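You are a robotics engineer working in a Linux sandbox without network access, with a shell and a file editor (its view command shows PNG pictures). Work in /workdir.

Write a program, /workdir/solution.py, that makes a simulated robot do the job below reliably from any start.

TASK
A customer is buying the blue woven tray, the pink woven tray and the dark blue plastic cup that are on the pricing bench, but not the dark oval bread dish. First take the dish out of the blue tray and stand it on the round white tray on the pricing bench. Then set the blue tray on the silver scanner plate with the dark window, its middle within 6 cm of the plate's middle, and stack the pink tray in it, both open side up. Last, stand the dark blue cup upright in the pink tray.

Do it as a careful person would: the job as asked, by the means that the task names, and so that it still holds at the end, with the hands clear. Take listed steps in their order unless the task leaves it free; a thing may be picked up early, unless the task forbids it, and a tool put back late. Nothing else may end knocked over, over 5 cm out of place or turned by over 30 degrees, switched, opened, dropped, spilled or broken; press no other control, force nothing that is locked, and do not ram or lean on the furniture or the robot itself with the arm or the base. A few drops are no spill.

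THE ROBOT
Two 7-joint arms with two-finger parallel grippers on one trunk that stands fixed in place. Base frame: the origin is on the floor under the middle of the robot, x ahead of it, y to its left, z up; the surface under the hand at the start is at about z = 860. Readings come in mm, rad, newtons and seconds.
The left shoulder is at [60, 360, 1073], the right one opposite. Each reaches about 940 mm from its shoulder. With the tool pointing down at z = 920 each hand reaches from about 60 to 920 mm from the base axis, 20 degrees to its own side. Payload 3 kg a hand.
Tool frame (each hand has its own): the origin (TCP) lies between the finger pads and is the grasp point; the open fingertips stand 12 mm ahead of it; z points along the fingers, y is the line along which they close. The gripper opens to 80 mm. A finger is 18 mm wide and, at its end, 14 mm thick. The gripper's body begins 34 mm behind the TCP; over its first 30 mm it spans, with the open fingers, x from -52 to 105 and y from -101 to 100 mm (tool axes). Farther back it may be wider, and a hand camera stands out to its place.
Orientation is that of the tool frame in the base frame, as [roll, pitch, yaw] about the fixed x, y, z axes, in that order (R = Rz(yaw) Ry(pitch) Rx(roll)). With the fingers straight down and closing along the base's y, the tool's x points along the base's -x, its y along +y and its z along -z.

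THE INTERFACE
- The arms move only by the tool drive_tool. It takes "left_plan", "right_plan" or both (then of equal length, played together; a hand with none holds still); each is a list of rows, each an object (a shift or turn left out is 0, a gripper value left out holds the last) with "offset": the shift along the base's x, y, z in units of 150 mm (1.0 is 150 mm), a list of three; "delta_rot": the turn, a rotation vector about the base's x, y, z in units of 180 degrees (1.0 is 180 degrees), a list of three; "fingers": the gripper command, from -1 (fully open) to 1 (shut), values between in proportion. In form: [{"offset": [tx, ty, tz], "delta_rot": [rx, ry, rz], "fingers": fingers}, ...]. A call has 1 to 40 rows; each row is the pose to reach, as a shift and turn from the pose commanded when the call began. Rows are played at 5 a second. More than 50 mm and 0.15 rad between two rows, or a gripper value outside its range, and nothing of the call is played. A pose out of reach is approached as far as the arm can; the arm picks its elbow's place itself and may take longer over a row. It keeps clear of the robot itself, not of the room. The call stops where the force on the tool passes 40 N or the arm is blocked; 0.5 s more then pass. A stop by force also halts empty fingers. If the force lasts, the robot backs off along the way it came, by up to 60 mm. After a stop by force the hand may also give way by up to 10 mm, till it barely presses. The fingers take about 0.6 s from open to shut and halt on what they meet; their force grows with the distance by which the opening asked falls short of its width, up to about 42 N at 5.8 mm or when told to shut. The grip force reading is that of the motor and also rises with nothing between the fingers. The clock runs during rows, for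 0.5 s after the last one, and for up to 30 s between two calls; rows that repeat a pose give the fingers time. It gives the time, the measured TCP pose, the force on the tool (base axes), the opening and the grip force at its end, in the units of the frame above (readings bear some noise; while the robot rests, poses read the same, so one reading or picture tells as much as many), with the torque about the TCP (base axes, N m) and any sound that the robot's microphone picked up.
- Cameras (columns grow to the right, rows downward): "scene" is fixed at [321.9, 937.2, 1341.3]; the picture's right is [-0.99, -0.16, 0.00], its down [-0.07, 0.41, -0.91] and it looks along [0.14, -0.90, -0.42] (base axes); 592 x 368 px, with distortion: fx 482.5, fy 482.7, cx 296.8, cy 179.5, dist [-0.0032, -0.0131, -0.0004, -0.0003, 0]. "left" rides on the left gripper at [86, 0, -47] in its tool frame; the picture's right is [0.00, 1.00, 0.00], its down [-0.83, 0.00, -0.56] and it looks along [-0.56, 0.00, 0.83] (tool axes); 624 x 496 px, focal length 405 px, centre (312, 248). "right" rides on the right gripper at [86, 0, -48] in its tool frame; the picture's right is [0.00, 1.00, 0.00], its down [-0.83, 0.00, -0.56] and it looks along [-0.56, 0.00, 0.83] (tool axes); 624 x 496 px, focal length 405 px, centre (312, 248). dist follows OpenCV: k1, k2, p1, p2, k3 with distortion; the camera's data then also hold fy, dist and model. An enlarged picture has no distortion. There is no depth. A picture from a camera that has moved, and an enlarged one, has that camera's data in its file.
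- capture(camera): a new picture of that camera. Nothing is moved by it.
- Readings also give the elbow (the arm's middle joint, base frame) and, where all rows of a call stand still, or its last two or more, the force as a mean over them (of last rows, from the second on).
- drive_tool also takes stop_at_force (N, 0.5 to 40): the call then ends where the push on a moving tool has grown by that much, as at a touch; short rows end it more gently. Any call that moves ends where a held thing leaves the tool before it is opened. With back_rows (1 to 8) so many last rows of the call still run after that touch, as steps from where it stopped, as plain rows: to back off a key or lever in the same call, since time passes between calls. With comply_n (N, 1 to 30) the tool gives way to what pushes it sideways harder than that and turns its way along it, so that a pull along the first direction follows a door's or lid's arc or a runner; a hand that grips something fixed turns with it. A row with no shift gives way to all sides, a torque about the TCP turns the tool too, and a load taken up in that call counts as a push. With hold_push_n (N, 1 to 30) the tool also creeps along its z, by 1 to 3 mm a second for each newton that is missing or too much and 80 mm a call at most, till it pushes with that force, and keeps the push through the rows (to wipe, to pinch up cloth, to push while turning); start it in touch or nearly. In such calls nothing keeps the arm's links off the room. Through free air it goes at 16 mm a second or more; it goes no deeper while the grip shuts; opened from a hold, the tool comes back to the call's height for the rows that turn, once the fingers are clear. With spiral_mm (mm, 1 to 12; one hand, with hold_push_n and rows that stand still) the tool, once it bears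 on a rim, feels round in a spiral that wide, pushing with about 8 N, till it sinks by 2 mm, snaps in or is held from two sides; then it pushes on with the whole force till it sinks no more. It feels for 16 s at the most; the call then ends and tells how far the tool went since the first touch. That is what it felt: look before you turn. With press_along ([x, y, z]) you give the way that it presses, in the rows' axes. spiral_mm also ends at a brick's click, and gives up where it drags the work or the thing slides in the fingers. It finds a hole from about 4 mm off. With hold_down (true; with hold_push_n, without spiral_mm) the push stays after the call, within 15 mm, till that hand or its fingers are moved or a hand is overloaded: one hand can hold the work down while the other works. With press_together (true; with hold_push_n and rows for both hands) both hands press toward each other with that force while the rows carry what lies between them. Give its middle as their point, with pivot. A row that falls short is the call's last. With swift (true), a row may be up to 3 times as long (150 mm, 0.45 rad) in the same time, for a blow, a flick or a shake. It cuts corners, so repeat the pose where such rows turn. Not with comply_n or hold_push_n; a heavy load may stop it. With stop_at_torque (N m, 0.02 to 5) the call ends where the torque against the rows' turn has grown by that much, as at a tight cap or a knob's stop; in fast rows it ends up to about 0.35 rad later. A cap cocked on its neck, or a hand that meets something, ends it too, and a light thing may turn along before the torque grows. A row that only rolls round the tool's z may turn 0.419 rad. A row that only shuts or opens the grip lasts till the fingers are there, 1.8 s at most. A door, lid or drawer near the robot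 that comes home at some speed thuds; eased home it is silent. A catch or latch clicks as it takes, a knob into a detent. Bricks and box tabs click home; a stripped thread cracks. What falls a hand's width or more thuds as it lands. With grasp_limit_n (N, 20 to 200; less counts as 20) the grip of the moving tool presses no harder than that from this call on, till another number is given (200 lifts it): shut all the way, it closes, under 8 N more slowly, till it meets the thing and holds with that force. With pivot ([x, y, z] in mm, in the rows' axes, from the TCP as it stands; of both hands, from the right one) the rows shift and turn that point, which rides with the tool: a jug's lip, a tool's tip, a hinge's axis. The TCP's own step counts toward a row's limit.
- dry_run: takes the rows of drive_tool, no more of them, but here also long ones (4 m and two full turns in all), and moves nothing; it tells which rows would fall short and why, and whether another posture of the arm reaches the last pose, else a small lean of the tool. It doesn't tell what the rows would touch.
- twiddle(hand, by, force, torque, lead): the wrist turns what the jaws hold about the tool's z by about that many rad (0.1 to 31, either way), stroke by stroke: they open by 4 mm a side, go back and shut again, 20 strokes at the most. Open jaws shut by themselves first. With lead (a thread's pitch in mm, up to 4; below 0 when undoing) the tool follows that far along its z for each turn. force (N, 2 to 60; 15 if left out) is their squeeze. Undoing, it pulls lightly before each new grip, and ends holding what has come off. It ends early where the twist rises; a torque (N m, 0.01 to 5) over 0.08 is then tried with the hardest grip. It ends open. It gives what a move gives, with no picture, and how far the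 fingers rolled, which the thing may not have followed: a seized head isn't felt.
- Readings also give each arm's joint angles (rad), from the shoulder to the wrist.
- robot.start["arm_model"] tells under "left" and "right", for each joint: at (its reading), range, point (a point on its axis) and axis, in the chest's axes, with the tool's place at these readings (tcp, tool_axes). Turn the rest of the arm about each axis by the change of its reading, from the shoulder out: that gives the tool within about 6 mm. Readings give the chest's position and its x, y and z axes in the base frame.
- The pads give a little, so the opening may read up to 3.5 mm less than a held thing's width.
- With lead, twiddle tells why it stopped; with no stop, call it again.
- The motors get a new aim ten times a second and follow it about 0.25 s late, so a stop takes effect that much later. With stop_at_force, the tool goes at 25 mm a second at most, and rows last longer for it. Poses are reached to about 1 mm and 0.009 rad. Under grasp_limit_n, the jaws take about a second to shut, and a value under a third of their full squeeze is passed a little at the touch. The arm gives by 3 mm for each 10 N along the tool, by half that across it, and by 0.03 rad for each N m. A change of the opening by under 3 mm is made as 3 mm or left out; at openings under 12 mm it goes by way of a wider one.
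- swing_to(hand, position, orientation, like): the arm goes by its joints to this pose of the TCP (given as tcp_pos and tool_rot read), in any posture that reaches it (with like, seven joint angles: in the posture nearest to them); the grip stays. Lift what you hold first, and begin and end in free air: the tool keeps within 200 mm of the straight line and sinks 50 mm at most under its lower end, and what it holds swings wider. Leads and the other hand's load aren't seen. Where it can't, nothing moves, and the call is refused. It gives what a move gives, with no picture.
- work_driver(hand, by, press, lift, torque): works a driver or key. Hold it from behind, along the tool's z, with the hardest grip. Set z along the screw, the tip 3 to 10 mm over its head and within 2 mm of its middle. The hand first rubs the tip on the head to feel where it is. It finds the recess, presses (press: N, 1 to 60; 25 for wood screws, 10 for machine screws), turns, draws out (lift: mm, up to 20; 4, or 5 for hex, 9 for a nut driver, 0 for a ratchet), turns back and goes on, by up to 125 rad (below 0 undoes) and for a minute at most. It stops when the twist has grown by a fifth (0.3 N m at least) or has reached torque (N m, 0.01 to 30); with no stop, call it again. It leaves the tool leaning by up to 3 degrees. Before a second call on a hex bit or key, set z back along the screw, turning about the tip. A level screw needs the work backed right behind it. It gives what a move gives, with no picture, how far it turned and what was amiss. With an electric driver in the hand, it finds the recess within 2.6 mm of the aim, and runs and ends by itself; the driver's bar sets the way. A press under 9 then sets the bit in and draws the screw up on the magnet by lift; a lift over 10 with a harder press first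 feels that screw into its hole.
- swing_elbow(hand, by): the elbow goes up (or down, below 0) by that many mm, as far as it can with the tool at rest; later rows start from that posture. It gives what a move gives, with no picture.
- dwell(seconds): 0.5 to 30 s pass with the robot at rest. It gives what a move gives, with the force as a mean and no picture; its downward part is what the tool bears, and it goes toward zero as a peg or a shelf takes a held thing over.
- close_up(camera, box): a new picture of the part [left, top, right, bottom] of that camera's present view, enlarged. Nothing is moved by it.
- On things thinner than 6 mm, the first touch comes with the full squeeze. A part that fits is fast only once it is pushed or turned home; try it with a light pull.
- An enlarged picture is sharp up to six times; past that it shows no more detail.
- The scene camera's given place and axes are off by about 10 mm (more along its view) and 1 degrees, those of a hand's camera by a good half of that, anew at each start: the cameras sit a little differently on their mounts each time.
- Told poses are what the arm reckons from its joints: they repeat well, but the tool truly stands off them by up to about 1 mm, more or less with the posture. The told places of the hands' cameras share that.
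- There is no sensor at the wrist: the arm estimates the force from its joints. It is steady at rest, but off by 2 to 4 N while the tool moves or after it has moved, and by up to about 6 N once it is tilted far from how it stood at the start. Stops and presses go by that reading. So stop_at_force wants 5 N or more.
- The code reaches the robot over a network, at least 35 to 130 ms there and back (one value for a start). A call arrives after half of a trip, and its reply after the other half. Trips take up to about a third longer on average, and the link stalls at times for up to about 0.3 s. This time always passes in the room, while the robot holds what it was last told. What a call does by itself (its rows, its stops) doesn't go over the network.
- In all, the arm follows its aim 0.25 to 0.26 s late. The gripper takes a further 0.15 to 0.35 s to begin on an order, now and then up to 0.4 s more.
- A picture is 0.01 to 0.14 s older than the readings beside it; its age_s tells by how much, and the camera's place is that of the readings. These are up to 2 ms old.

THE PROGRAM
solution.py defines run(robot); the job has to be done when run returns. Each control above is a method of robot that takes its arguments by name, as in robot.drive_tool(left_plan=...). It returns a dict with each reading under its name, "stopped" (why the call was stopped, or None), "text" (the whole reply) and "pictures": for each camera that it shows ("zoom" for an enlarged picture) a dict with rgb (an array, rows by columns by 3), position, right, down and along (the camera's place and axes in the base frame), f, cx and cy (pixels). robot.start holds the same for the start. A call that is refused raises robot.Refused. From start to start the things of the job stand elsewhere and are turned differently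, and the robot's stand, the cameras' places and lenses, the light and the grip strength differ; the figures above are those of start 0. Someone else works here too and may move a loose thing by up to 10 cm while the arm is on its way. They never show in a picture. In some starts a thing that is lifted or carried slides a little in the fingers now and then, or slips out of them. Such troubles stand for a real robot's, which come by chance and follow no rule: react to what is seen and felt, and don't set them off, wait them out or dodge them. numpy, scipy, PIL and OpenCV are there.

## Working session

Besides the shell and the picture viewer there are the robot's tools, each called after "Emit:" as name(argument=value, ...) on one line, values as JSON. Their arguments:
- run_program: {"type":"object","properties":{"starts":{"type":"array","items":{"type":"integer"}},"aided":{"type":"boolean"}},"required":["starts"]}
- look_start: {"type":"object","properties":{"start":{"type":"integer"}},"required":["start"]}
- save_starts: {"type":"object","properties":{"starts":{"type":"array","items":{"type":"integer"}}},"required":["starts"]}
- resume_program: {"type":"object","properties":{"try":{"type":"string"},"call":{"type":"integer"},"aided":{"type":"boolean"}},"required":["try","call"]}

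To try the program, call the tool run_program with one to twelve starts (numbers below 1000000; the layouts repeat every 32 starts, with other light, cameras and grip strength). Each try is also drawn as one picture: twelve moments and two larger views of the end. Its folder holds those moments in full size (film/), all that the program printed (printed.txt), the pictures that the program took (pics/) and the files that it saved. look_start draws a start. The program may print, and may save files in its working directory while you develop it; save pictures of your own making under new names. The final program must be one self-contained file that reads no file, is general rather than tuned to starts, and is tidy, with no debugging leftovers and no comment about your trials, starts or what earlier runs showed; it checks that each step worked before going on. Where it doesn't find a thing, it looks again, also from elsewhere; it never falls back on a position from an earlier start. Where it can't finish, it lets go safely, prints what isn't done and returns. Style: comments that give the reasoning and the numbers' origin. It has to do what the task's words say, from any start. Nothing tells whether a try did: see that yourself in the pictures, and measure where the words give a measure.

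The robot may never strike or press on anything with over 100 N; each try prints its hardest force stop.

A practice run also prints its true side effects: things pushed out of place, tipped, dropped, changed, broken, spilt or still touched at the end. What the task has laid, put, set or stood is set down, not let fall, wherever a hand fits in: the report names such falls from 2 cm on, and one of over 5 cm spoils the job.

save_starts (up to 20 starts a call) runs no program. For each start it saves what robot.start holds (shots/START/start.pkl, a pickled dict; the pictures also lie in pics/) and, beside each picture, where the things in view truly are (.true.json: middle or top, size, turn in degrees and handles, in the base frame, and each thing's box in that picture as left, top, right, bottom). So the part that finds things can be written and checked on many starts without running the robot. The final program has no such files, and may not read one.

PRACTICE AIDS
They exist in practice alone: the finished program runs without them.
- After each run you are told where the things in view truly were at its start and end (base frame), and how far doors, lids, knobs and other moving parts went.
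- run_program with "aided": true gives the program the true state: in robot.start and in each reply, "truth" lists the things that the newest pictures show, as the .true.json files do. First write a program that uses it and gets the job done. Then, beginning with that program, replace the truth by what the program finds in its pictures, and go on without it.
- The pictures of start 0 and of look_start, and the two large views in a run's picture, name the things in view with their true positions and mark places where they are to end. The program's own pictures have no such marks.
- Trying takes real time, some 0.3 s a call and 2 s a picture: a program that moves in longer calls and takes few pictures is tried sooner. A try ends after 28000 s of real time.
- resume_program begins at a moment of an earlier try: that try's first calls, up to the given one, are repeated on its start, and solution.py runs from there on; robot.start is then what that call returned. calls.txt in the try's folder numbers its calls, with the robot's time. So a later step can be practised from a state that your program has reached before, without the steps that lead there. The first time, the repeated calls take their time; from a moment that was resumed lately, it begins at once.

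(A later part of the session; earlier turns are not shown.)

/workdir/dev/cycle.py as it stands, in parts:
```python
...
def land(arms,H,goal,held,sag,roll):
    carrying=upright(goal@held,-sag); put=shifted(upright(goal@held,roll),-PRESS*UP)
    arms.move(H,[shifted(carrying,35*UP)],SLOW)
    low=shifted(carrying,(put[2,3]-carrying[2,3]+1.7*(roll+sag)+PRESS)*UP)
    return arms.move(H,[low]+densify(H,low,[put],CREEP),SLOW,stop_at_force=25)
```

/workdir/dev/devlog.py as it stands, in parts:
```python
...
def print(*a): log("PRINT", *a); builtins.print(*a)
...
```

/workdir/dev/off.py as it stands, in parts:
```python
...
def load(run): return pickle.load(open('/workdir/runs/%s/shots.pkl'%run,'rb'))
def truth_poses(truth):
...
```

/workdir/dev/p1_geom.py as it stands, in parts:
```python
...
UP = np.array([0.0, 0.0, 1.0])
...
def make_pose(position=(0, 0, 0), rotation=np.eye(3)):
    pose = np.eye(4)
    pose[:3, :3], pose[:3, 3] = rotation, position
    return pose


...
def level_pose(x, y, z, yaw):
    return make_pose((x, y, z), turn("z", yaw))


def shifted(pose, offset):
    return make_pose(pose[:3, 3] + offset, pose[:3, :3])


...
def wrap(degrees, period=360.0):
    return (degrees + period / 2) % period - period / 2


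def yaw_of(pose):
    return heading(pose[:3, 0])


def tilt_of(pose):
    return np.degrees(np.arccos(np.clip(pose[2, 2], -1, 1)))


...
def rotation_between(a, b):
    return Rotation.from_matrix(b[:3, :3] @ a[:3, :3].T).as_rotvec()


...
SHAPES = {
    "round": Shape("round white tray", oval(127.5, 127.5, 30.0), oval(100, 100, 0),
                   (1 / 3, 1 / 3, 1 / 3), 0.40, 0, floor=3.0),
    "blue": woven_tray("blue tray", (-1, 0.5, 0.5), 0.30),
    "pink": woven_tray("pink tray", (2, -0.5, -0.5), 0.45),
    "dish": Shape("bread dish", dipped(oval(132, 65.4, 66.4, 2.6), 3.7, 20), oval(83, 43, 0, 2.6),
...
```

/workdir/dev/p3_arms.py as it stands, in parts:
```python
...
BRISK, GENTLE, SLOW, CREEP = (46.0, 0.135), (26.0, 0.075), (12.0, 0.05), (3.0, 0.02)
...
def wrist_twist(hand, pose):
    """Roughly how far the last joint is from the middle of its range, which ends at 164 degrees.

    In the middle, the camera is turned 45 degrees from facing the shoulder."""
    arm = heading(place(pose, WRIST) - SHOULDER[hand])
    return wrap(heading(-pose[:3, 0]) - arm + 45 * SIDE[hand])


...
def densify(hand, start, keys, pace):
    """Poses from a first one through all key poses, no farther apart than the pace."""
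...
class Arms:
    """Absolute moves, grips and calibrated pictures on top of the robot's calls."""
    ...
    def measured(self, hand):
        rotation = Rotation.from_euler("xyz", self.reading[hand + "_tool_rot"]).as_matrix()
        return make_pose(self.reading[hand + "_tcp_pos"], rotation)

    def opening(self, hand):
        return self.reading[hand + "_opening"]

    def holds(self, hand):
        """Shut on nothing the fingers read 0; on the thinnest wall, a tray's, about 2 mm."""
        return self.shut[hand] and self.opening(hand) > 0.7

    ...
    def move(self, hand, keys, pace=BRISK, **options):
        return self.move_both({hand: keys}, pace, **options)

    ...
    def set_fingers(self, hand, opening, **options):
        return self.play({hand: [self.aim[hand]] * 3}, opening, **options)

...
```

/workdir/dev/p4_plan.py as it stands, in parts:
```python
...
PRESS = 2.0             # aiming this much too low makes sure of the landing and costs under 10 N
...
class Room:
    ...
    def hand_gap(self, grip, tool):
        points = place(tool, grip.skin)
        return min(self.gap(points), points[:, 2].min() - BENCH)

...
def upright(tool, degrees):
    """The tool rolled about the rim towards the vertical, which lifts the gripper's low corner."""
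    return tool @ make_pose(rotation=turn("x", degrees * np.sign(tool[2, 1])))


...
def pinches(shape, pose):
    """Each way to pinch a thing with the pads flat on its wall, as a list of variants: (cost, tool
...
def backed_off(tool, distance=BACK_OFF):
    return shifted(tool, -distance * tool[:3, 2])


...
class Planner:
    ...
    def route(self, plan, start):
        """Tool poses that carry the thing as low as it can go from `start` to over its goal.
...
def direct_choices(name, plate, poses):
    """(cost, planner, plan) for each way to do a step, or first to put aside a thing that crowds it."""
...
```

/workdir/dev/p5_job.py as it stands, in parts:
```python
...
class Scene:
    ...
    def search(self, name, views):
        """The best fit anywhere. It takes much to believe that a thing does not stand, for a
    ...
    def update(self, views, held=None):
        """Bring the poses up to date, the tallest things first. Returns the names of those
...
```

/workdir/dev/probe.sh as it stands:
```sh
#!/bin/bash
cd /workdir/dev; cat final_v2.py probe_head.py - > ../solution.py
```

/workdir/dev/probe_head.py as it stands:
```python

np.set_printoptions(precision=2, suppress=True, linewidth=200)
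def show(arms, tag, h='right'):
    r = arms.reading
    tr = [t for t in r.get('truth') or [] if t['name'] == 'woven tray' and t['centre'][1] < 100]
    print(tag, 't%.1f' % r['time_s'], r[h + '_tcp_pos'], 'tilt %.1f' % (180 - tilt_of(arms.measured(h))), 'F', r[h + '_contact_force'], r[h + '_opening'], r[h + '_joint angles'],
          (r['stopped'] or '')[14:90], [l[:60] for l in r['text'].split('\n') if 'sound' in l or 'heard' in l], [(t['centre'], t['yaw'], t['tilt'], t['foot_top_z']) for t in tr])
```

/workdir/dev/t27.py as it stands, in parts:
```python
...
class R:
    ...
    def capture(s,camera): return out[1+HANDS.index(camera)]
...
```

```bash
cd /workdir; cp dev/final_v2.py solution.py; f=$(ls -d runs/055*)/out.txt; head -8 $f | cut -c1-190; wc -l $f
```

```text
0 limit roll9 [ 1.13  0.26 -0.7   2.35 -0.1   0.08  2.02] -> [ 1.03  0.34 -0.57  2.28  0.23  0.2   1.75] [610.9, -114.9, 915.3] op2.6 
1 relaxed roll4 [ 1.46  0.39 -0.96  2.32  0.61  0.13  1.47] -> [ 1.29  0.43 -0.78  2.29  0.68  0.14  1.42] [610.2, -115.6, 915.3] op1.8 
2 limit roll9 [ 1.14  0.26 -0.72  2.35 -0.07  0.08  2.  ] -> [ 1.06  0.41 -0.62  2.26  0.22  0.07  1.8 ] [636.3, -116.8, 918.7] op1.8 row 13 (right hand): the force on the tool passed its li
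3 relaxed roll4 [ 1.46  0.39 -0.96  2.32  0.64  0.13  1.45] -> [ 1.3   0.45 -0.79  2.28  0.69  0.15  1.41] [611.4, -115.3, 913.9] op1.8 
4 limit roll9 [ 1.13  0.26 -0.71  2.36 -0.08  0.08  2.  ] -> [ 1.04  0.35 -0.58  2.28  0.21  0.19  1.76] [611.3, -114.7, 913.5] op2.4 
5 relaxed roll4 [ 1.46  0.39 -0.95  2.32  0.62  0.12  1.47] -> [ 1.28  0.43 -0.77  2.28  0.68  0.15  1.41] [610.5, -115.8, 913.8] op1.8 
6 limit roll4 [ 1.13  0.26 -0.71  2.35 -0.08  0.08  2.  ] -> [ 1.03  0.35 -0.57  2.32  0.18  0.09  1.8 ] [611.1, -115.2, 913.0] op1.8 
7 relaxed roll9 [ 1.47  0.39 -0.96  2.32  0.62  0.13  1.47] -> [ 1.32  0.45 -0.83  2.25  0.64  0.25  1.45] [610.3, -114.5, 913.3] op2.4 
48 runs/055_start326/out.txt
```

```bash
cd /workdir
cat > dev/t33.py <<'E'
import glob,re,numpy as np
rows=[]
for f in sorted(glob.glob('/workdir/runs/*/out.txt')):
    run=f.split('/')[-2]
    if not 17<=int(run[:3])<=43: continue
    L=open(f).read().split('\n')
    m=[re.match(r'plate \((\S+) (\S+)',l) for l in L]; m=[x for x in m if x]
    if not m: continue
    plate=np.array([float(m[0][1]),float(m[0][2])])
    name=None; goal=None; ev=[]; seen=[]
    for l in L:
        if l.startswith('PLAN'): name=l.split()[1]+('A' if 'ASIDE' in l else '')
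        g=re.match(r' final goal \((\S+) (\S+) (\S+) y(\S+)',l)
        if g and name=='blue' and abs(float(g[3])-862)<.5: goal=np.array([float(g[1]),float(g[2])]); yaw=float(g[4]); seen=[]
        if 'passed its limit' in l: ev.append(name+':'+re.search(r'at (\d+) N',l)[1] if re.search(r'at (\d+) N',l) else name+':?')
        if goal is not None and l.startswith(' see'):
            for t in re.finditer(r'(blue|pink) (\d+),(-?\d+),(\d+)',l):
                p=np.array([float(t[2]),float(t[3])])
                if np.linalg.norm(p-goal)<80 and int(t[4])<870: seen.append((name,p-goal))
    if goal is None: continue
    d=max(seen,key=lambda s:np.linalg.norm(s[1])) if seen else (None,np.zeros(2))
    rows.append((run,goal-plate,(yaw+45)%90-45,d,ev))
from collections import Counter
print(len(rows),sorted(Counter((int(round(r[1][0]/15)*15),int(round(r[1][1]/15)*15),int(round(r[2]))) for r in rows).items()))
for r in rows:
    if np.linalg.norm(r[3][1])>8 or r[4]: print(r[0],r[1].round(),round(r[2]),r[3][0],r[3][1].round(),r[4])
E
python3 dev/t33.py
```

```text
95 [((-30, -30, -15), 1), ((-15, 0, -15), 1), ((-15, 0, 0), 6), ((-15, 15, 0), 4), ((0, 0, -7), 3), ((0, 0, 0), 14), ((0, 0, 7), 2), ((0, 15, 0), 4), ((15, -15, 15), 3), ((15, 0, 0), 9), ((15, 0, 7), 1), ((15, 0, 15), 4), ((15, 15, -15), 1), ((15, 15, 7), 2), ((30, -15, 7), 6), ((30, -15, 15), 2), ((30, 0, 0), 9), ((30, 0, 7), 9), ((45, 0, 0), 3), ((45, 0, 7), 11)]
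017_start27 [ 30. -15.] 7 pink [4. 0.] ['blue:40']
017_start28 [0. 0.] 0 pink [-16.   1.] []
017_start29 [ 30. -15.] 7 dish [-17.  -3.] ['blue:46']
018_start107 [0. 0.] 7 cup [  3. -12.] []
019_start102 [15.  0.] 15 pink [ 8. -8.] []
019_start106 [30.  0.] 7 cup [8. 3.] []
019_start110 [30.  0.] 7 pink [  6. -13.] []
025_start121 [ 0. 15.] 0 cup [2. 2.] ['cup:48']
025_start123 [ 30. -15.] 7 cup [3. 2.] ['blue:40']
031_start315 [ 30. -15.] 7 cup [14.  3.] ['blue:59']
039_start304 [15.  0.] 0 cup [ 4. -9.] []
039_start315 [ 30. -15.] 15 pink [  6. -18.] []
040_start310 [15.  0.] 0 cup [15.  2.] ['blue:40', 'blue:48']
040_start312 [15. 15.] -15 pink [ 1. -4.] ['blue:40']
042_start305 [15. -0.] 15 cup [ -5. -21.] []
042_start310 [45.  0.] 0 blue [-30. -58.] []
042_start318 [-15.   0.] 0 cup [9. 2.] []
042_start6 [30. -0.] 7 pink [72. -6.] []
043_start310 [30.  0.] 7 pink [-13.  -2.] []
043_start6 [30. -0.] 7 pink [29.  1.] []
```

```bash
cd /workdir
for r in 017_start27 017_start29 025_start123 031_start315 040_start310 040_start312; do echo == $r; grep -B3 -A1 "passed its limit" runs/$r/out.txt | grep -v "see#\|true" | cut -c1-175; done; python3 - <<'E'
import pickle,numpy as np
for r in pickle.load(open('/workdir/dev/lastgrips.pkl','rb')):
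    if r[1]=='blue' and r[0] in ('017_start27','017_start29','025_start123','031_start315','042_start6','043_start6','019_start110','019_start106'): print(r[0],r[2],np.round(r[4],2),r[5])
E
```

```text
== 017_start27
  #75 t97.0 r n4 [614.4, -179.4, 982.9] F [0.7, 1.4, -1.5] op 1.6 41.1 
 final goal (739.8 -165.1 862.0 y-82.8 t0.0) put (614.7 -179.8 906.2 y97.4 t164.0)
  #76 t100.9 r n11 [616.1, -179.2, 912.3] F [6.0, 1.1, 1.1] op 2.8 41.5 stopped in row 11 (right hand): the force on the tool passed its limit at 40 N (the readings are from a
  #77 t103.1 r n3 [616.0, -179.1, 912.4] F [0.7, 0.9, -1.8] op 44.4 0.1 
== 017_start29
  #95 t136.0 r n5 [563.9, -178.9, 983.3] F [0.1, -3.4, -0.1] op 1.9 27.2 
 final goal (690.3 -164.7 862.0 y97.1 t0.0) put (564.2 -179.6 906.5 y-82.4 t164.0)
  #96 t139.8 r n10 [564.8, -180.1, 912.9] F [-1.3, -2.1, 1.2] op 3.3 26.9 stopped in row 10 (right hand): the force on the tool passed its limit at 46 N (the readings are from
  #97 t141.7 r n3 [564.9, -179.7, 911.2] F [-0.8, -1.6, 0.5] op 43.7 0.2 
== 025_start123
  #76 swing right [-0.494, -0.017, 0.803, 2.354, -0.253, 0.346, 1.979] None
  #77 t100.7 r n4 [613.8, -179.5, 985.4] F [-0.7, 1.0, -2.4] op 1.8 27.2 
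 final goal (739.6 -165.3 862.0 y-82.9 t0.0) put (614.0 -179.7 908.5 y97.1 t159.0)
  #78 t104.5 r n10 [614.9, -180.0, 915.3] F [2.4, 0.5, -1.2] op 1.8 26.7 stopped in row 10 (right hand): the force on the tool passed its limit at 40 N (the readings are from 
  #79 t106.1 r n3 [613.9, -179.3, 913.9] F [-0.8, 0.4, -1.6] op 43.9 0.1 
== 031_start315
  #76 swing right [-0.422, -0.016, 0.731, 2.353, -0.211, 0.346, 1.934] None
  #77 t107.4 r n4 [614.3, -180.8, 985.5] F [-0.2, -0.3, -0.1] op 1.8 40.6 
 final goal (740.5 -165.0 862.0 y-83.0 t0.0) put (614.4 -180.9 908.5 y97.2 t159.0)
  #78 t111.5 r n10 [615.9, -181.3, 911.8] F [0.5, -1.8, 2.7] op 2.2 41.0 stopped in row 10 (right hand): the force on the tool passed its limit at 59 N (the readings are from 
  #79 t113.2 r n3 [615.1, -181.0, 911.4] F [1.0, -0.5, 1.2] op 43.6 0.0 
== 040_start310
  #63 t104.0 r n5 [411.7, -157.2, 1127.3] F [0.0, -1.5, -1.5] op 3.1 22.8 
  #64 t105.6 r n5 [423.4, -143.5, 1126.6] F [-0.8, -1.8, -1.6] op 3.2 23.1 
  #65 t106.9 r n3 [434.1, -140.4, 1127.1] F [0.6, -1.2, -3.6] op 3.1 23.2 
  #66 t108.0 r n8 [433.6, -140.0, 1107.4] F [-1.4, -0.3, 0.5] op 3.3 23.0 stopped in row 3 (right hand): the force on the tool passed its limit at 40 N (the readings are from 
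  #67 t109.3 r n33 [431.6, -136.1, 1106.0] F [-3.2, 0.4, 3.3] op 3.2 22.7 stopped in row 4 (right hand): the force on the tool passed its limit at 48 N (the readings are from 
  #68 t110.8 r n12 [429.6, -133.7, 1104.9] F [-1.2, -1.1, 2.9] op 3.2 22.7 stopped in row 2 (right hand): the force on the tool changed by as much as was asked; the commanded 
== 040_start312
  #138 t215.0 r n3 [678.1, -97.9, 967.4] F [1.6, 0.8, 0.0] op 5.1 40.0 
 final goal (804.8 -99.6 862.0 y89.9 t0.0) put (678.2 -97.3 910.6 y-91.1 t159.0)
  #139 t216.7 r n10 [673.6, -93.4, 949.2] F [-2.8, 0.4, 0.0] op 4.7 39.8 stopped in row 3 (right hand): the force on the tool passed its limit at 40 N (the readings are from a
  #140 t224.4 r n32 [520.4, -89.6, 1104.0] F [0.3, -0.8, -3.7] op 5.1 39.6 
017_start27 right [-0.45 -0.02  0.76  2.36 -0.23  0.34  1.95] 1.6
017_start29 right [-0.27  0.18 -0.33  2.19  0.48  1.1  -0.89] 3.0
017_start29 right [ 0.35 -0.15 -0.02  2.49 -0.3   0.36 -1.1 ] 1.9
019_start106 right [ 0.05  0.12  0.23  2.28 -0.57  0.96  0.67] 2.0
019_start106 right [ 1.07  0.18 -0.66  2.31 -0.14  0.24  2.03] 2.0
019_start110 right [ 1.57 -0.99 -1.75  2.04 -0.62  1.09 -3.04] 1.8
019_start110 right [ 0.81  0.34 -0.36  2.05 -0.17  0.34  2.09] 1.8
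025_start123 right [-0.49 -0.02  0.8   2.35 -0.24  0.34  1.96] 1.8
031_start315 right [-0.42 -0.02  0.73  2.35 -0.21  0.35  1.93] 1.8
042_start6 right [ 0.06 -0.23  0.1   2.4  -0.51  1.05  0.2 ] 5.5
042_start6 right [ 0.34  0.15  0.06  2.28 -0.49  0.29 -0.86] 1.8
043_start6 right [ 0.09  0.25 -0.58  2.14  0.6   1.11 -0.85] 1.8
043_start6 right [ 0.56  0.14 -0.16  2.29 -0.41  0.27 -0.92] 1.8
```

```bash
cd /workdir
for r in 031_start314 031_start316 031_start317 031_start318 031_start319 031_start320 031_start321 031_start322 031_start323 031_start313; do [ -f runs/$r/out.txt ] || continue; echo $r $(grep -m1 "^plate" runs/$r/out.txt | cut -c1-25) $(grep -m1 -o "round [0-9,-]*" runs/$r/out.txt) $(grep -m1 -o "pink [0-9,-]*" runs/$r/out.txt); grep -B1 "final goal" runs/$r/out.txt | grep -B1 "862.0 y" | cut -c1-120; done
```

```text
(no output)
```

```bash
cd /workdir; for f in runs/02[1-5]_*/out.txt runs/03[01]_*/out.txt; do r=$(basename $(dirname $f)); g=$(grep "final goal" $f | grep "862.0 y" | head -1 | cut -c13-95); echo $r $(grep -m1 "^plate" $f | cut -c7-20) $(grep -m1 -o "round [0-9,-]*" $f) $(grep -m1 -o "pink [0-9,-]*" $f) $g; done | awk '{px=substr($2,2); gx=substr($8,2); if (gx-px<5) print}' | cut -c1-150 | head -14
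```

```text
021_start200 (709.7 -99.2 8 round 399,-99,860 pink 584,402,860 (709.7 -99.2 862.0 y90.0 t0.0) put (583.8 -100.8 908.5 y-89.9 t159.0)
021_start202 (709.9 -99.2 8 round 365,-72,860 pink 666,353,860 (739.9 -99.3 862.0 y89.9 t0.0) put (613.9 -100.7 908.5 y-90.1 t154.0)
021_start203 (709.9 -100.0 round 396,-44,860 pink 697,382,860 (709.9 -100.0 862.0 y90.0 t0.0) put (583.1 -100.0 908.5 y-89.8 t159.0)
021_start205 (660.1 -99.9 8 round 423,-100,860 pink 483,441,860 (690.1 -99.9 862.0 y-82.9 t0.0) put (563.9 -114.6 908.6 y97.0 t176.0)
021_start206 (761.1 -50.1 8 round 486,-69,860 pink 669,474,860 (791.1 -50.1 862.0 y-90.1 t0.0) put (664.7 -51.4 909.0 y-90.4 t154.0)
021_start208 (711.3 -50.6 8 round 401,-50,860 pink 697,462,860 (726.3 -50.6 862.0 y90.1 t0.0) put (598.8 -50.0 908.5 y-89.9 t154.0)
021_start209 (760.2 -51.2 8 round 440,33,860 pink 709,427,860 (775.2 -51.2 862.0 y-75.0 t0.0) put (652.9 -84.2 908.5 y105.1 t154.0)
021_start210 (809.1 -0.0 86 round 466,1,860 pink 785,447,860 (794.1 -0.1 862.0 y90.1 t0.0) put (667.9 0.6 908.6 y-89.8 t159.0)
021_start211 (709.8 -99.6 8 round 407,-116,860 pink 603,447,860 (724.8 -84.5 862.0 y-83.0 t0.0) put (599.1 -98.4 908.5 y97.1 t154.0)
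024_start203 (710.1 -99.9 8 round 396,-44,860 pink 696,382,860 (710.1 -84.9 862.0 y90.0 t0.0) put (583.2 -84.6 908.5 y-89.9 t159.0)
024_start212 (760.0 -150.1 round 429,-159,860 pink 674,373,860 (760.0 -150.1 862.0 y90.2 t0.0) put (633.3 -150.0 908.8 y-89.8 t159.0)
024_start213 (760.1 -149.8 round 430,-148,860 pink 626,337,860 (760.1 -149.8 862.0 y90.1 t0.0) put (633.4 -150.1 908.5 y-89.8 t159.0)
024_start215 (709.5 -48.5 8 round 399,-49,860 pink 658,327,860 (709.5 -48.5 862.0 y83.2 t0.0) put (582.8 -33.9 909.9 y-96.9 t159.0)
024_start217 (710.1 -50.3 8 round 389,-27,860 pink 513,449,860 (710.1 -35.3 862.0 y90.0 t0.0) put (584.0 -35.4 908.5 y-89.9 t154.0)
```

```bash
cd /workdir; grep -B1 -A1 "final goal" runs/021_start210/out.txt | grep -B1 -A1 "862.0 y" | cut -c1-120
cat > dev/land.py <<'E'
import re
def run(robot):
    rng=np.random.default_rng(SEED)
    arms=Arms(robot); arms.shut['right']=True; H='right'; shape=SHAPES['blue']
    plate=level_pose(*PLATE,862,0); J=robot.start['right_joint angles']
    out=open('out.txt','w'); cur=arms.aim[H]; tally={}
    def truth():
        ts=[t for t in robot.capture(camera='left')['truth'] if t['name']=='woven tray' and abs(t['centre'][1]-PLATE[1])<100]
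        return level_pose(*ts[0]['centre'][:2],862,wrap(ts[0]['yaw'],180)+90)
    def regrip():
        arms.set_fingers(H,44); arms.move(H,[backed_off(arms.aim[H],70)],BRISK)
        pose=truth()
        held=[v for v in pinches(shape,pose) if abs(v[0][1][0,3])<1 and np.linalg.norm(rotation_between(v[0][2],cur))<0.9 and v[0][2][0,3]<pose[0,3]][0][0][1]
        b=backed_off(pose@held,90)
        arms.reading=robot.swing_to(hand=H,position=b[:3,3].tolist(),orientation=Rotation.from_matrix(b[:3,:3]).as_euler('xyz').tolist(),like=J); arms.aim[H]=b
        arms.move(H,[pose@held],GENTLE); arms.set_fingers(H,0,grasp_limit_n=200)
        return held
    arms.move(H,[make_pose((cur[0,3],cur[1,3],911),cur[:3,:3])],SLOW)
    for i in range(N):
        if i%8==0 or not arms.holds(H): held=regrip()
        g=GEOS[i%len(GEOS)]; roll=rng.choice(ROLLS)
        goal=plate@level_pose(g[0]+rng.uniform(-1.5,1.5),g[1]+rng.uniform(-1.5,1.5),0,90+g[2]+rng.uniform(-.4,.4))
        carrying=upright(goal@held,-1.5); put=shifted(upright(goal@held,roll),-PRESS*UP)
        low=shifted(carrying,(put[2,3]-carrying[2,3]+1.7*(roll+1.5)+PRESS)*UP)
        up=arms.move(H,[shifted(upright(arms.aim[H],0),25*UP),shifted(carrying,32*UP)],GENTLE); why0=(arms.reading['stopped'] or '')
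        if not up: arms.move(H,[shifted(carrying,32*UP)],GENTLE)
        op=arms.opening(H)
        ok=arms.move(H,[low]+densify(H,low,[put],CREEP),SLOW,stop_at_force=25); why=(arms.reading['stopped'] or '')
        ev=lambda w:(re.findall(r'at (\d+) N',w) or [w[30:60]])[0]
        line='%d %s roll%d op%.1f up[%s] down[%s] %s %.1f %s'%(i,g,roll,op,ev(why0),ev(why),np.round(arms.reading[H+'_tcp_pos']-put[:3,3],1),180-tilt_of(arms.measured(H)),np.round(arms.reading[H+'_contact_force'],0))
        out.write(line+'\n'); out.flush()
        if why or why0: print(line)
E
(cat dev/land.py; echo "SEED=1; N=280; PLATE=(810,0); ROLLS=[5,10]; GEOS=[(30,-15,7),(30,0,0),(30,0,7),(0,0,0),(15,0,0),(45,0,7),(15,0,15)]") | dev/probe.sh
```

```text
  #75 t96.4 r n7 [668.0, 1.3, 923.2] F [1.3, -0.3, -3.0] op 1.8 44.1 
 final goal (794.1 -0.1 862.0 y90.1 t0.0) put (667.9 0.6 908.6 y-89.8 t159.0)
  #76 t98.0 r n5 [667.4, 2.0, 911.3] F [-0.6, -0.9, 2.1] op 2.4 44.6 
```

Emit:
resume_program(try="021_start210", call=75, aided=true)

```text
start 210: the program ran to its end; ended at 1687 s after 771 calls; force stops 6, the hardest at 241 N; side effects: single tray is still touched; picture: runs/056_start210/film.png
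truly, at the start (base frame, mm): bread dish middle [650.0, -310.0, 898.0], turned 0.0 degrees; round tray middle [467.0, 1.0, 876.0], turned -15.0 degrees; woven tray middle [650.0, -310.0, 891.0], turned -90.0 degrees; scanner plate top [810.0, 0.0, 862.0], turned -90.0 degrees; woven tray middle [785.0, 448.0, 891.0], turned -69.0 degrees; plastic cup middle [452.0, 370.0, 910.0], turned -116.0 degrees; new tray top [785.0, 448.0, 864.0], turned -69.0 degrees; print key middle [963.0, -328.0, 949.0], slid to -0.0 (shut 0.0, open 3.0)
truly, at the end (base frame, mm): bread dish middle [461.0, 2.0, 897.0], turned 90.0 degrees; round tray middle [467.0, 1.0, 876.0], turned -15.0 degrees; woven tray middle [828.0, 3.0, 894.0], turned 15.0 degrees; scanner plate top [810.0, 0.0, 862.0], turned -90.0 degrees; woven tray middle [785.0, 448.0, 891.0], turned -69.0 degrees; plastic cup middle [452.0, 370.0, 910.0], turned -116.0 degrees; new tray top [785.0, 448.0, 864.0], turned -69.0 degrees; clear key middle [1075.0, -35.0, 900.0], slid to -0.0 (shut 0.0, open 3.0); price checker switch middle [1075.0, 20.0, 900.0], turned to 12.0 degrees (shut -12.0, open 12.0); print key middle [963.0, -328.0, 949.0], slid to -0.0 (shut 0.0, open 3.0); ticket printer middle [1015.0, -290.0, 902.0], turned -90.0 degrees; label roll middle [1090.0, -155.0, 890.0], turned -90.0 degrees; barcode scanner trigger middle [1057.0, 175.0, 985.0], turned to -0.0 degrees (shut 0.0, open 12.0); barcode scanner middle [1090.0, 175.0, 956.0], turned -90.0 degrees; printer lid middle [1066.0, -290.0, 958.0], turned to -0.0 degrees (shut 0.0, open 95.0)
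truly, parts that move: print key slides from 0 (shut) to 3 (open) mm: -0 at the start, -0 to -0 on the way, -0 at the end; barcode scanner trigger turns from 0 (shut) to 12 (open) degrees: -0 at the start, -0 to -0 on the way, -0 at the end; price checker switch turns from -12 (shut) to 12 (open) degrees: 12 at the start, 12 to 12 on the way, 12 at the end; printer lid turns from 0 (shut) to 95 (open) degrees: -0 at the start, -0 to -0 on the way, -0 at the end; clear key slides from 0 (shut) to 3 (open) mm: -0 at the start, -0 to -0 on the way, -0 at the end
35 (30, -15, 7) roll5 op1.8 up[] down[241] [25.1 -2.3  7.8] 28.0 [ 0.  0. -3.]
126 (30, -15, 7) roll10 op1.8 up[] down[40] [0.3 0.1 8.2] 21.5 [ 1. -1.  1.]
196 (30, -15, 7) roll5 op1.8 up[] down[40] [ 1.4 -0.1  5. ] 24.9 [2. 1. 0.]
226 (30, 0, 7) roll5 op1.8 up[] down[65] [ 2.  -0.2  4.4] 24.6 [ 2. -1.  0.]
266 (30, -15, 7) roll10 op1.8 up[] down[40] [-0.3  0.6 14.4] 24.6 [ 0.  1. -1.]
273 (30, -15, 7) roll10 op3.5 up[] down[41] [ 0.9  0.5 12.2] 22.9 [1. 0. 1.]
```

```bash
cd /workdir; cp dev/final_v2.py solution.py; f=$(ls -d runs/056*)/out.txt; head -8 $f | cut -c1-190; wc -l $f
```

```text
0 (30, -15, 7) roll5 op1.8 up[] down[] [-0.4  0.6  2.6] 23.0 [-1.  0.  3.]
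1 (30, 0, 0) roll10 op1.8 up[] down[] [-0.4 -0.1  2. ] 18.2 [-0. -1.  3.]
2 (30, 0, 7) roll5 op1.8 up[] down[] [-0.3  0.1  2.2] 23.0 [-1. -0.  3.]
3 (0, 0, 0) roll5 op1.8 up[] down[] [-0.3  0.1  2.9] 23.1 [ 0. -0.  3.]
4 (15, 0, 0) roll5 op1.8 up[] down[] [0.2 0.  2.4] 22.7 [ 1. -0.  2.]
5 (45, 0, 7) roll5 op1.8 up[] down[] [0.2 0.3 2.5] 22.8 [ 0. -1.  3.]
6 (15, 0, 15) roll5 op1.8 up[] down[] [ 0.2 -0.1  2.5] 23.0 [1. 0. 2.]
7 (30, -15, 7) roll5 op1.8 up[] down[] [-0.3  0.5  2.2] 22.6 [ 1. -1.  1.]
280 runs/056_start210/out.txt
```

```bash
cd /workdir; cat dev/off.py; cat dev/t30.py | head -40
```

```text
# offline helpers: rebuild masked views from a run's shots.pkl
import os,pickle,time,sys
_d=os.path.dirname(os.path.abspath(__file__)) if '__file__' in globals() else '/workdir/dev'
for _p in ('p1_geom.py','p2_vision.py','p3_arms.py','p4_plan.py','p5_job.py'):
    if os.path.exists('/workdir/dev/'+_p): exec(compile(open('/workdir/dev/'+_p).read(),'/workdir/dev/'+_p,'exec'))
np.set_printoptions(precision=2,suppress=True,linewidth=200)
def P(T): return "(%.1f %.1f %.1f y%.1f t%.1f)" % (*T[:3, 3], yaw_of(T), tilt_of(T))
class _Fake:
    def __init__(s,shot): s.start=shot['read']; s.shot=shot
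    def capture(s,camera): return {'pictures':{camera:s.shot['pic']}}
def view_of(shot,mount=np.zeros(6)):
    a=Arms(_Fake(shot)); a.mount[shot['cam']]=mount
    return a.look(shot['cam'])
def load(run): return pickle.load(open('/workdir/runs/%s/shots.pkl'%run,'rb'))
def truth_poses(truth):
    out={}
    for t in truth:
        n=t['name']
        if n=='scanner plate': out['plate']=level_pose(*t['top'],0)
        elif n=='bread dish': out['dish']=level_pose(*t['centre'][:2],t['foot_top_z'][0],t['yaw'])
        elif n=='round tray': out['round']=level_pose(*t['centre'][:2],t['foot_top_z'][0],0)
        elif n=='plastic cup': out['cup']=level_pose(*t['centre'][:2],t['foot_top_z'][0],0)
        elif n=='woven tray': out['blue' if t['centre'][1]<-200 else 'pink']=level_pose(*t['centre'][:2],t['foot_top_z'][0],t['yaw']+90)
    return out
# offline: are there plans with routes from the last survey of a run?
import sys
exec(open('/workdir/dev/off.py').read())
for run,n in (('042_start310',84),('042_start6',None)):
    SH=load(run); U=[s for s in SH if 'update' in s and (n is None or s['n']==n)][-1]
    poses=U['after']; print(run,P(poses['blue']))
    for ch in (direct_choices,halfway_choices):
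        for c,pl,plan in sorted(ch('blue',U['plate'],poses),key=lambda o:o[0])[:4]:
            r=pl.route(plan,pl.pose)
            print('  ',ch.__name__,'%.1f'%c,plan.name,plan.hand,P(plan.pick),P(plan.goal),r and [round(t[2,3]) for t in r])
```

```bash
cd /workdir; cat > dev/t34.py <<'E'
# blue step on all layouts: with and without skewed goals
exec(open('/workdir/dev/off.py').read())
import json,glob
from multiprocessing import Pool
def layout(s):
    T={}
    for f in sorted(glob.glob('/workdir/shots/%d/**/*.true.json'%s,recursive=True)):
        d=json.load(open(f)); d=d if isinstance(d,list) else d.get('things',d.get('truth'))
        T.update(truth_poses([t for t in d if t.get('centre',t.get('top'))[1]<720]))
    return T
_tf=target_for
def one(s):
    global target_for
    T=layout(s)
    if len(T)<6: return '%d missing %s'%(s,set(SHAPES)-set(T))
    plate=T.pop('plate'); out='%2d round %s'%(s,(T['round'][:2,3]-plate[:2,3]).round())
    target_for=_tf
    for _ in range(3):
        c,pl,plan=min(direct_choices('dish',plate,T),key=lambda o:o[0]); T[plan.name]=plan.goal
        if plan.name=='dish': break
    for mode in MODES:
        def tf(name,plate,poses):
            t=_tf(name,plate,poses)
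            if name=='blue' and mode=='square': t.goals=[(c,g) for c,g in t.goals if abs(wrap(yaw_of(g)-90,180))<1]
            return t
        target_for=tf
        o=[x for x in sorted(direct_choices('blue',plate,T),key=lambda o:o[0])[:6] if x[1].route(x[2],x[1].pose)]
        if not o: out+=' | NONE'; continue
        c,pl,p=o[0]
        out+=' | %.1f %s %s y%.0f tw %.0f>%.0f rl%.0f/%.0f gap%.0f'%(c,p.name[0]+p.hand[0],(p.goal[:2,3]-plate[:2,3]).round(),wrap(yaw_of(p.goal)-90,180),wrist_twist(p.hand,p.pick),wrist_twist(p.hand,p.put),tilt_of(p.pick)-154,tilt_of(p.put)-154,pl.beside.hand_gap(p.grip,p.put))
    return out
MODES=sys.argv[1:]
with Pool(8) as P_: print('\n'.join(P_.map(one,range(32))))
E
nproc; time python3 dev/t34.py free square
```

```text
2
 0 round [-358.    7.] | 2.8 br [-30. -30.] y-15 tw -69>-8 rl0/5 gap14 | 3.3 pl [-97. 402.] y82 tw 64>60 rl0/0 gap20
 1 round [-250.   -2.] | 4.6 br [45.  0.] y7 tw -11>-147 rl0/10 gap14 | 5.2 br [45.  0.] y0 tw -11>-157 rl0/5 gap6
 2 round [-310.    0.] | 3.8 br [ 15. -15.] y15 tw -16>-142 rl0/5 gap14 | 3.9 pl [-173.  433.] y-2 tw -41>-44 rl0/0 gap20
 3 round [-343.   17.] | 0.9 br [-15.   0.] y-0 tw -62>16 rl0/0 gap14 | 0.9 br [-15.   0.] y-0 tw -62>16 rl0/0 gap14
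 4 round [-297.  -10.] | 1.7 br [15.  0.] y7 tw -16>-156 rl0/0 gap13 | 2.3 br [15.  0.] y-0 tw -62>15 rl5/0 gap15
 5 round [-276.   24.] | 2.1 br [30.  0.] y0 tw -14>-157 rl0/0 gap11 | 2.1 br [30.  0.] y0 tw -14>-157 rl0/0 gap11
 6 round [-285.   -7.] | 2.5 br [30.  0.] y7 tw -16>-154 rl0/5 gap19 | 4.2 br [45.  0.] y-0 tw -62>17 rl5/5 gap19
 7 round [-259.    5.] | 3.3 br [45.  0.] y7 tw -19>-151 rl0/5 gap13 | 3.5 br [45.  0.] y-0 tw -61>19 rl5/0 gap10
 8 round [-310.    0.] | 1.4 br [15.  0.] y-0 tw -62>15 rl5/0 gap15 | 1.4 br [15.  0.] y-0 tw -62>15 rl5/0 gap15
 9 round [-270.  100.] | 1.9 br [30.  0.] y-0 tw -62>19 rl0/5 gap14 | 1.9 br [30.  0.] y-0 tw -62>19 rl0/5 gap14
10 round [-345.   26.] | 1.0 br [-15.   0.] y-0 tw -64>14 rl0/5 gap19 | 1.0 br [-15.   0.] y-0 tw -64>14 rl0/5 gap19
11 round [-314.   56.] | 1.1 br [ 0. 15.] y-0 tw -64>13 rl0/5 gap17 | 1.1 br [ 0. 15.] y-0 tw -64>13 rl0/5 gap17
12 round [-310.    0.] | 1.4 br [15.  0.] y-0 tw -58>17 rl5/0 gap15 | 1.4 br [15.  0.] y-0 tw -58>17 rl5/0 gap15
13 round [-237.   -1.] | 6.2 br [30. 15.] y7 tw -14>-155 rl0/26 gap7 | 6.9 br [45.  0.] y0 tw -14>-162 rl0/22 gap8
14 round [-274.  -20.] | 2.3 br [30. 15.] y0 tw 157>13 rl0/5 gap14 | 2.3 br [30. 15.] y0 tw 157>13 rl0/5 gap14
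15 round [-242.   31.] | 5.1 br [45.  0.] y7 tw -13>-145 rl0/14 gap12 | 5.4 br [30.  0.] y0 tw -12>-156 rl0/22 gap6
16 round [-310.    0.] | 1.4 br [15.  0.] y-0 tw -67>10 rl5/0 gap15 | 1.4 br [15.  0.] y-0 tw -67>10 rl5/0 gap15
17 round [-320.   84.] | 1.3 br [15.  0.] y15 tw -23>-147 rl0/0 gap22 | 1.3 br [0. 0.] y-0 tw -67>13 rl0/5 gap14
18 round [-343.    1.] | 0.9 br [-15.   0.] y-0 tw -69>10 rl0/0 gap14 | 0.9 br [-15.   0.] y-0 tw -69>10 rl0/0 gap14
19 round [-303.  -17.] | 1.5 br [15. 15.] y7 tw -16>-157 rl0/0 gap16 | 1.9 br [15.  0.] y-0 tw -62>16 rl5/5 gap21
20 round [-331.   -8.] | 0.9 br [0. 0.] y-0 tw -57>22 rl0/5 gap18 | 0.9 br [0. 0.] y-0 tw -57>22 rl0/5 gap18
21 round [-331.    2.] | 0.8 br [0. 0.] y-0 tw -57>22 rl0/5 gap20 | 0.8 br [0. 0.] y-0 tw -57>22 rl0/5 gap20
22 round [-272.   57.] | 1.9 br [30.  0.] y-0 tw -60>19 rl0/5 gap14 | 1.9 br [30.  0.] y-0 tw -60>19 rl0/5 gap14
23 round [-310.    0.] | 3.8 br [0. 0.] y-7 tw -67>1 rl5/5 gap14 | 3.9 pl [-51. 415.] y77 tw 56>53 rl0/0 gap20
24 round [-254.  -12.] | 4.2 br [45.  0.] y7 tw -19>-151 rl0/5 gap8 | 4.5 br [45.  0.] y0 tw -19>-161 rl0/5 gap8
25 round [-321.   23.] | 0.6 br [0. 0.] y-0 tw -69>9 rl0/0 gap16 | 0.6 br [0. 0.] y-0 tw -69>9 rl0/0 gap16
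26 round [-339.   30.] | 1.0 br [-15.   0.] y-0 tw -67>12 rl0/5 gap20 | 1.0 br [-15.   0.] y-0 tw -67>12 rl0/5 gap20
27 round [-275.   12.] | 3.7 br [ 30. -15.] y7 tw -12>-148 rl0/5 gap14 | 4.9 pl [-40. 475.] y-18 tw 118>112 rl0/0 gap20
28 round [-319.  -15.] | 3.9 pl [-102.  385.] y-87 tw -98>-104 rl0/0 gap20 | 3.9 pl [-102.  385.] y-87 tw -98>-104 rl0/0 gap20
29 round [-276.   22.] | 3.5 br [ 15. -15.] y15 tw -9>-139 rl0/10 gap12 | 5.1 pl [-159.  441.] y-1 tw -36>-40 rl0/0 gap20
30 round [-353.   19.] | 0.8 br [30.  0.] y-0 tw -59>21 rl0/0 gap22 | 0.8 br [30.  0.] y-0 tw -59>21 rl0/0 gap22
31 round [-244.   28.] | 5.0 br [45.  0.] y7 tw -20>-148 rl0/14 gap14 | 5.4 br [45.  0.] y0 tw -20>-157 rl0/10 gap8
real	3m38.676s
user	7m7.541s
sys	0m1.059s
```

```bash
cd /workdir
python3 - <<'E'
s=open('dev/land.py').read()
head=s[:s.index("    for i in range(N):")]
body='''    for rep in range(REPS):
      for y,yaw in GEOS:
        held=regrip(); x=XMAX; hits=[]
        def at(x,roll): return upright(plate@level_pose(x,y+jit,0,90+yaw)@held,roll)
        jit=rng.uniform(-2,2)
        while x>XMIN and len(hits)<8:
            arms.move(H,[shifted(arms.aim[H],20*UP),shifted(at(x,0),25*UP)],GENTLE)
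            if not arms.holds(H): hits.append('lost'); break
            ok=arms.move(H,[shifted(at(x,ROLL),2*UP)],CREEP) and arms.move(H,[shifted(at(XMIN,ROLL),2*UP)],(2.2,.02),stop_at_force=22)
            if ok: break
            w=arms.reading['stopped'] or ''
            now=arms.reading[H+'_tcp_pos'][0]-at(0,ROLL)[0,3]
            hits.append('%.0f:%s'%(now,(re.findall(r'at (\\d+) N',w) or ['t'])[0])); x=min(x,now)-8
        arms.move(H,[shifted(arms.aim[H],15*UP),shifted(at(10,0),20*UP),at(10,0)],SLOW)
        tally.setdefault((y,yaw),[]).append(' '.join(hits))
    for k,v in tally.items(): print(k,v)
'''
open('dev/scanx.py','w').write(head+body)
E
(cat dev/scanx.py; echo "SEED=1; REPS=3; ROLL=10; XMAX=47; XMIN=-18; PLATE=(810,0); GEOS=[(y,yaw) for yaw in (0,2,7,11,15) for y in (-15,0,15)]") | dev/probe.sh
```

```text
(no output)
```

Emit:
resume_program(try="021_start210", call=75, aided=true)

```text
start 210: the program ran to its end; ended at 1232 s after 582 calls; force stops 9, the hardest at 94 N; side effects: single tray is still touched; picture: runs/057_start210/film.png
truly, at the start (base frame, mm): bread dish middle [650.0, -310.0, 898.0], turned 0.0 degrees; round tray middle [467.0, 1.0, 876.0], turned -15.0 degrees; woven tray middle [650.0, -310.0, 891.0], turned -90.0 degrees; scanner plate top [810.0, 0.0, 862.0], turned -90.0 degrees; woven tray middle [785.0, 448.0, 891.0], turned -69.0 degrees; plastic cup middle [452.0, 370.0, 910.0], turned -116.0 degrees; new tray top [785.0, 448.0, 864.0], turned -69.0 degrees; print key middle [963.0, -328.0, 949.0], slid to -0.0 (shut 0.0, open 3.0)
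truly, at the end (base frame, mm): bread dish middle [461.0, 2.0, 897.0], turned 90.0 degrees; round tray middle [467.0, 1.0, 876.0], turned -15.0 degrees; woven tray middle [819.0, 16.0, 894.0], turned 15.0 degrees; scanner plate top [810.0, 0.0, 862.0], turned -90.0 degrees; woven tray middle [785.0, 448.0, 891.0], turned -69.0 degrees; plastic cup middle [452.0, 370.0, 910.0], turned -116.0 degrees; new tray top [785.0, 448.0, 864.0], turned -69.0 degrees; clear key middle [1075.0, -35.0, 900.0], slid to -0.0 (shut 0.0, open 3.0); price checker switch middle [1075.0, 20.0, 900.0], turned to 12.0 degrees (shut -12.0, open 12.0); print key middle [963.0, -329.0, 949.0], slid to -0.0 (shut 0.0, open 3.0); barcode scanner trigger middle [1057.0, 175.0, 985.0], turned to -0.0 degrees (shut 0.0, open 12.0); label roll middle [1090.0, -155.0, 890.0], turned -90.0 degrees; ticket printer middle [1015.0, -291.0, 902.0], turned -90.0 degrees; barcode scanner middle [1090.0, 175.0, 956.0], turned -90.0 degrees
truly, parts that move: print key slides from 0 (shut) to 3 (open) mm: -0 at the start, -0 to -0 on the way, -0 at the end; price checker switch turns from -12 (shut) to 12 (open) degrees: 12 at the start, 12 to 12 on the way, 12 at the end; clear key slides from 0 (shut) to 3 (open) mm: -0 at the start, -0 to -0 on the way, -0 at the end; barcode scanner trigger turns from 0 (shut) to 12 (open) degrees: -0 at the start, -0 to -0 on the way, -0 at the end; printer lid turns from 0 (shut) to 95 (open) degrees: -0 at the start, -0 to -0 on the way, -0 at the end
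(-15, 0) ['46:t', '34:67', '45:t']
(0, 0) ['', '45:t', '44:t']
(15, 0) ['44:t 36:94', '42:t', '']
(-15, 2) ['39:t 34:40', '39:t', '39:t']
(0, 2) ['40:t', '40:t', '47:t 39:40']
(15, 2) ['', '44:t', '44:t 36:t']
(-15, 7) ['43:t', '42:t', '42:t']
(0, 7) ['42:t', '42:t 32:40', '42:t']
(15, 7) ['43:t', '42:t', '33:t']
(-15, 11) ['46:t 35:t', '44:t 34:t', '45:t']
(0, 11) ['46:t 34:t', '45:t 34:t', '46:t']
(15, 11) ['44:t', '45:t', '34:t']
(-15, 15) ['', '', '']
(0, 15) ['32:t', '', '']
(15, 15) ['32:t', '', '']
```

```bash
cd /workdir; cp dev/final_v2.py solution.py
```

```text
(no output)
```

```bash
cd /workdir; cp dev/final_v2.py solution.py
(cat dev/land.py; echo "SEED=3; N=504; PLATE=(810,0); ROLLS=[5,10,14]; GEOS=[(x,y,yaw) for y in (-15,0,15) for yaw in (0,7,15) for x in (11,22,48) if (x,yaw)!=(48,15)]+[(22,-15,7),(22,0,7),(22,0,0),(48,0,7)]") | dev/probe.sh
```

```text
(no output)
```

Emit:
resume_program(try="021_start210", call=75, aided=true)

```text
start 210: the program ran to its end; ended at 3079 s after 1398 calls; force stops 12, the hardest at 164 N; side effects: single tray is still touched; picture: runs/058_start210/film.png
truly, at the start (base frame, mm): bread dish middle [650.0, -310.0, 898.0], turned 0.0 degrees; round tray middle [467.0, 1.0, 876.0], turned -15.0 degrees; woven tray middle [650.0, -310.0, 891.0], turned -90.0 degrees; scanner plate top [810.0, 0.0, 862.0], turned -90.0 degrees; woven tray middle [785.0, 448.0, 891.0], turned -69.0 degrees; plastic cup middle [452.0, 370.0, 910.0], turned -116.0 degrees; new tray top [785.0, 448.0, 864.0], turned -69.0 degrees; print key middle [963.0, -328.0, 949.0], slid to -0.0 (shut 0.0, open 3.0)
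truly, at the end (base frame, mm): bread dish middle [461.0, 2.0, 897.0], turned 90.0 degrees; round tray middle [467.0, 1.0, 876.0], turned -15.0 degrees; woven tray middle [858.0, -1.0, 894.0], turned 7.0 degrees; scanner plate top [810.0, 0.0, 862.0], turned -90.0 degrees; woven tray middle [785.0, 448.0, 891.0], turned -69.0 degrees; plastic cup middle [452.0, 370.0, 910.0], turned -116.0 degrees; new tray top [785.0, 448.0, 864.0], turned -69.0 degrees; clear key middle [1075.0, -35.0, 900.0], slid to -0.0 (shut 0.0, open 3.0); price checker switch middle [1075.0, 20.0, 900.0], turned to 12.0 degrees (shut -12.0, open 12.0); barcode scanner trigger middle [1057.0, 175.0, 985.0], turned to -0.0 degrees (shut 0.0, open 12.0); label roll middle [1090.0, -155.0, 890.0], turned -90.0 degrees; print key middle [963.0, -328.0, 949.0], slid to -0.0 (shut 0.0, open 3.0); ticket printer middle [1015.0, -290.0, 902.0], turned -90.0 degrees; barcode scanner middle [1090.0, 175.0, 956.0], turned -90.0 degrees; printer lid middle [1066.0, -290.0, 958.0], turned to -0.0 degrees (shut 0.0, open 95.0)
truly, parts that move: print key slides from 0 (shut) to 3 (open) mm: -0 at the start, -0 to -0 on the way, -0 at the end; barcode scanner trigger turns from 0 (shut) to 12 (open) degrees: -0 at the start, -0 to -0 on the way, -0 at the end; price checker switch turns from -12 (shut) to 12 (open) degrees: 12 at the start, 12 to 12 on the way, 12 at the end; printer lid turns from 0 (shut) to 95 (open) degrees: -0 at the start, -0 to -0 on the way, -0 at the end; clear key slides from 0 (shut) to 3 (open) mm: -0 at the start, -0 to -0 on the way, -0 at the end
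103 (11, 15, 7) roll10 op1.8 up[40] down[] [ 1.3 -0.1  3.8] 17.6 [ 1. -1.  6.]
171 (11, -15, 7) roll14 op1.8 up[40] down[] [0.  0.5 7.3] 13.1 [-3. -2. 12.]
227 (11, -15, 7) roll10 op1.8 up[40] down[] [0.6 0.3 7.1] 17.1 [-1. -3. 11.]
252 (11, -15, 0) roll5 op1.8 up[72] down[] [-0.6  1.7  6.9] 22.8 [1. 2. 7.]
339 (11, -15, 7) roll10 op1.8 up[41] down[] [1.1 0.7 4.7] 18.1 [-0. -1.  6.]
355 (11, 15, 7) roll10 op1.8 up[164] down[] [ 0.6 -0.   6.1] 16.7 [-2. -2.  9.]
358 (11, 15, 15) roll10 op1.8 up[48] down[] [1.  0.9 5.9] 17.8 [-2. -2.  8.]
395 (11, -15, 7) roll14 op1.8 up[40] down[] [0.6 0.9 5.1] 13.2 [-1. -1.  7.]
403 (11, 0, 7) roll10 op1.8 up[64] down[] [-0.3  1.1  7. ] 17.6 [-1. -2. 11.]
451 (11, -15, 7) roll10 op1.8 up[65] down[] [ 0.9 -0.7  5.8] 17.2 [ 0. -3. 10.]
467 (11, 15, 7) roll5 op1.8 up[40] down[] [-0.9  1.7  5.3] 21.4 [1. 1. 8.]
```

```bash
cd /workdir; cp dev/final_v2.py solution.py; wc -l runs/058*/out.txt
```

```text
504 runs/058_start210/out.txt
```

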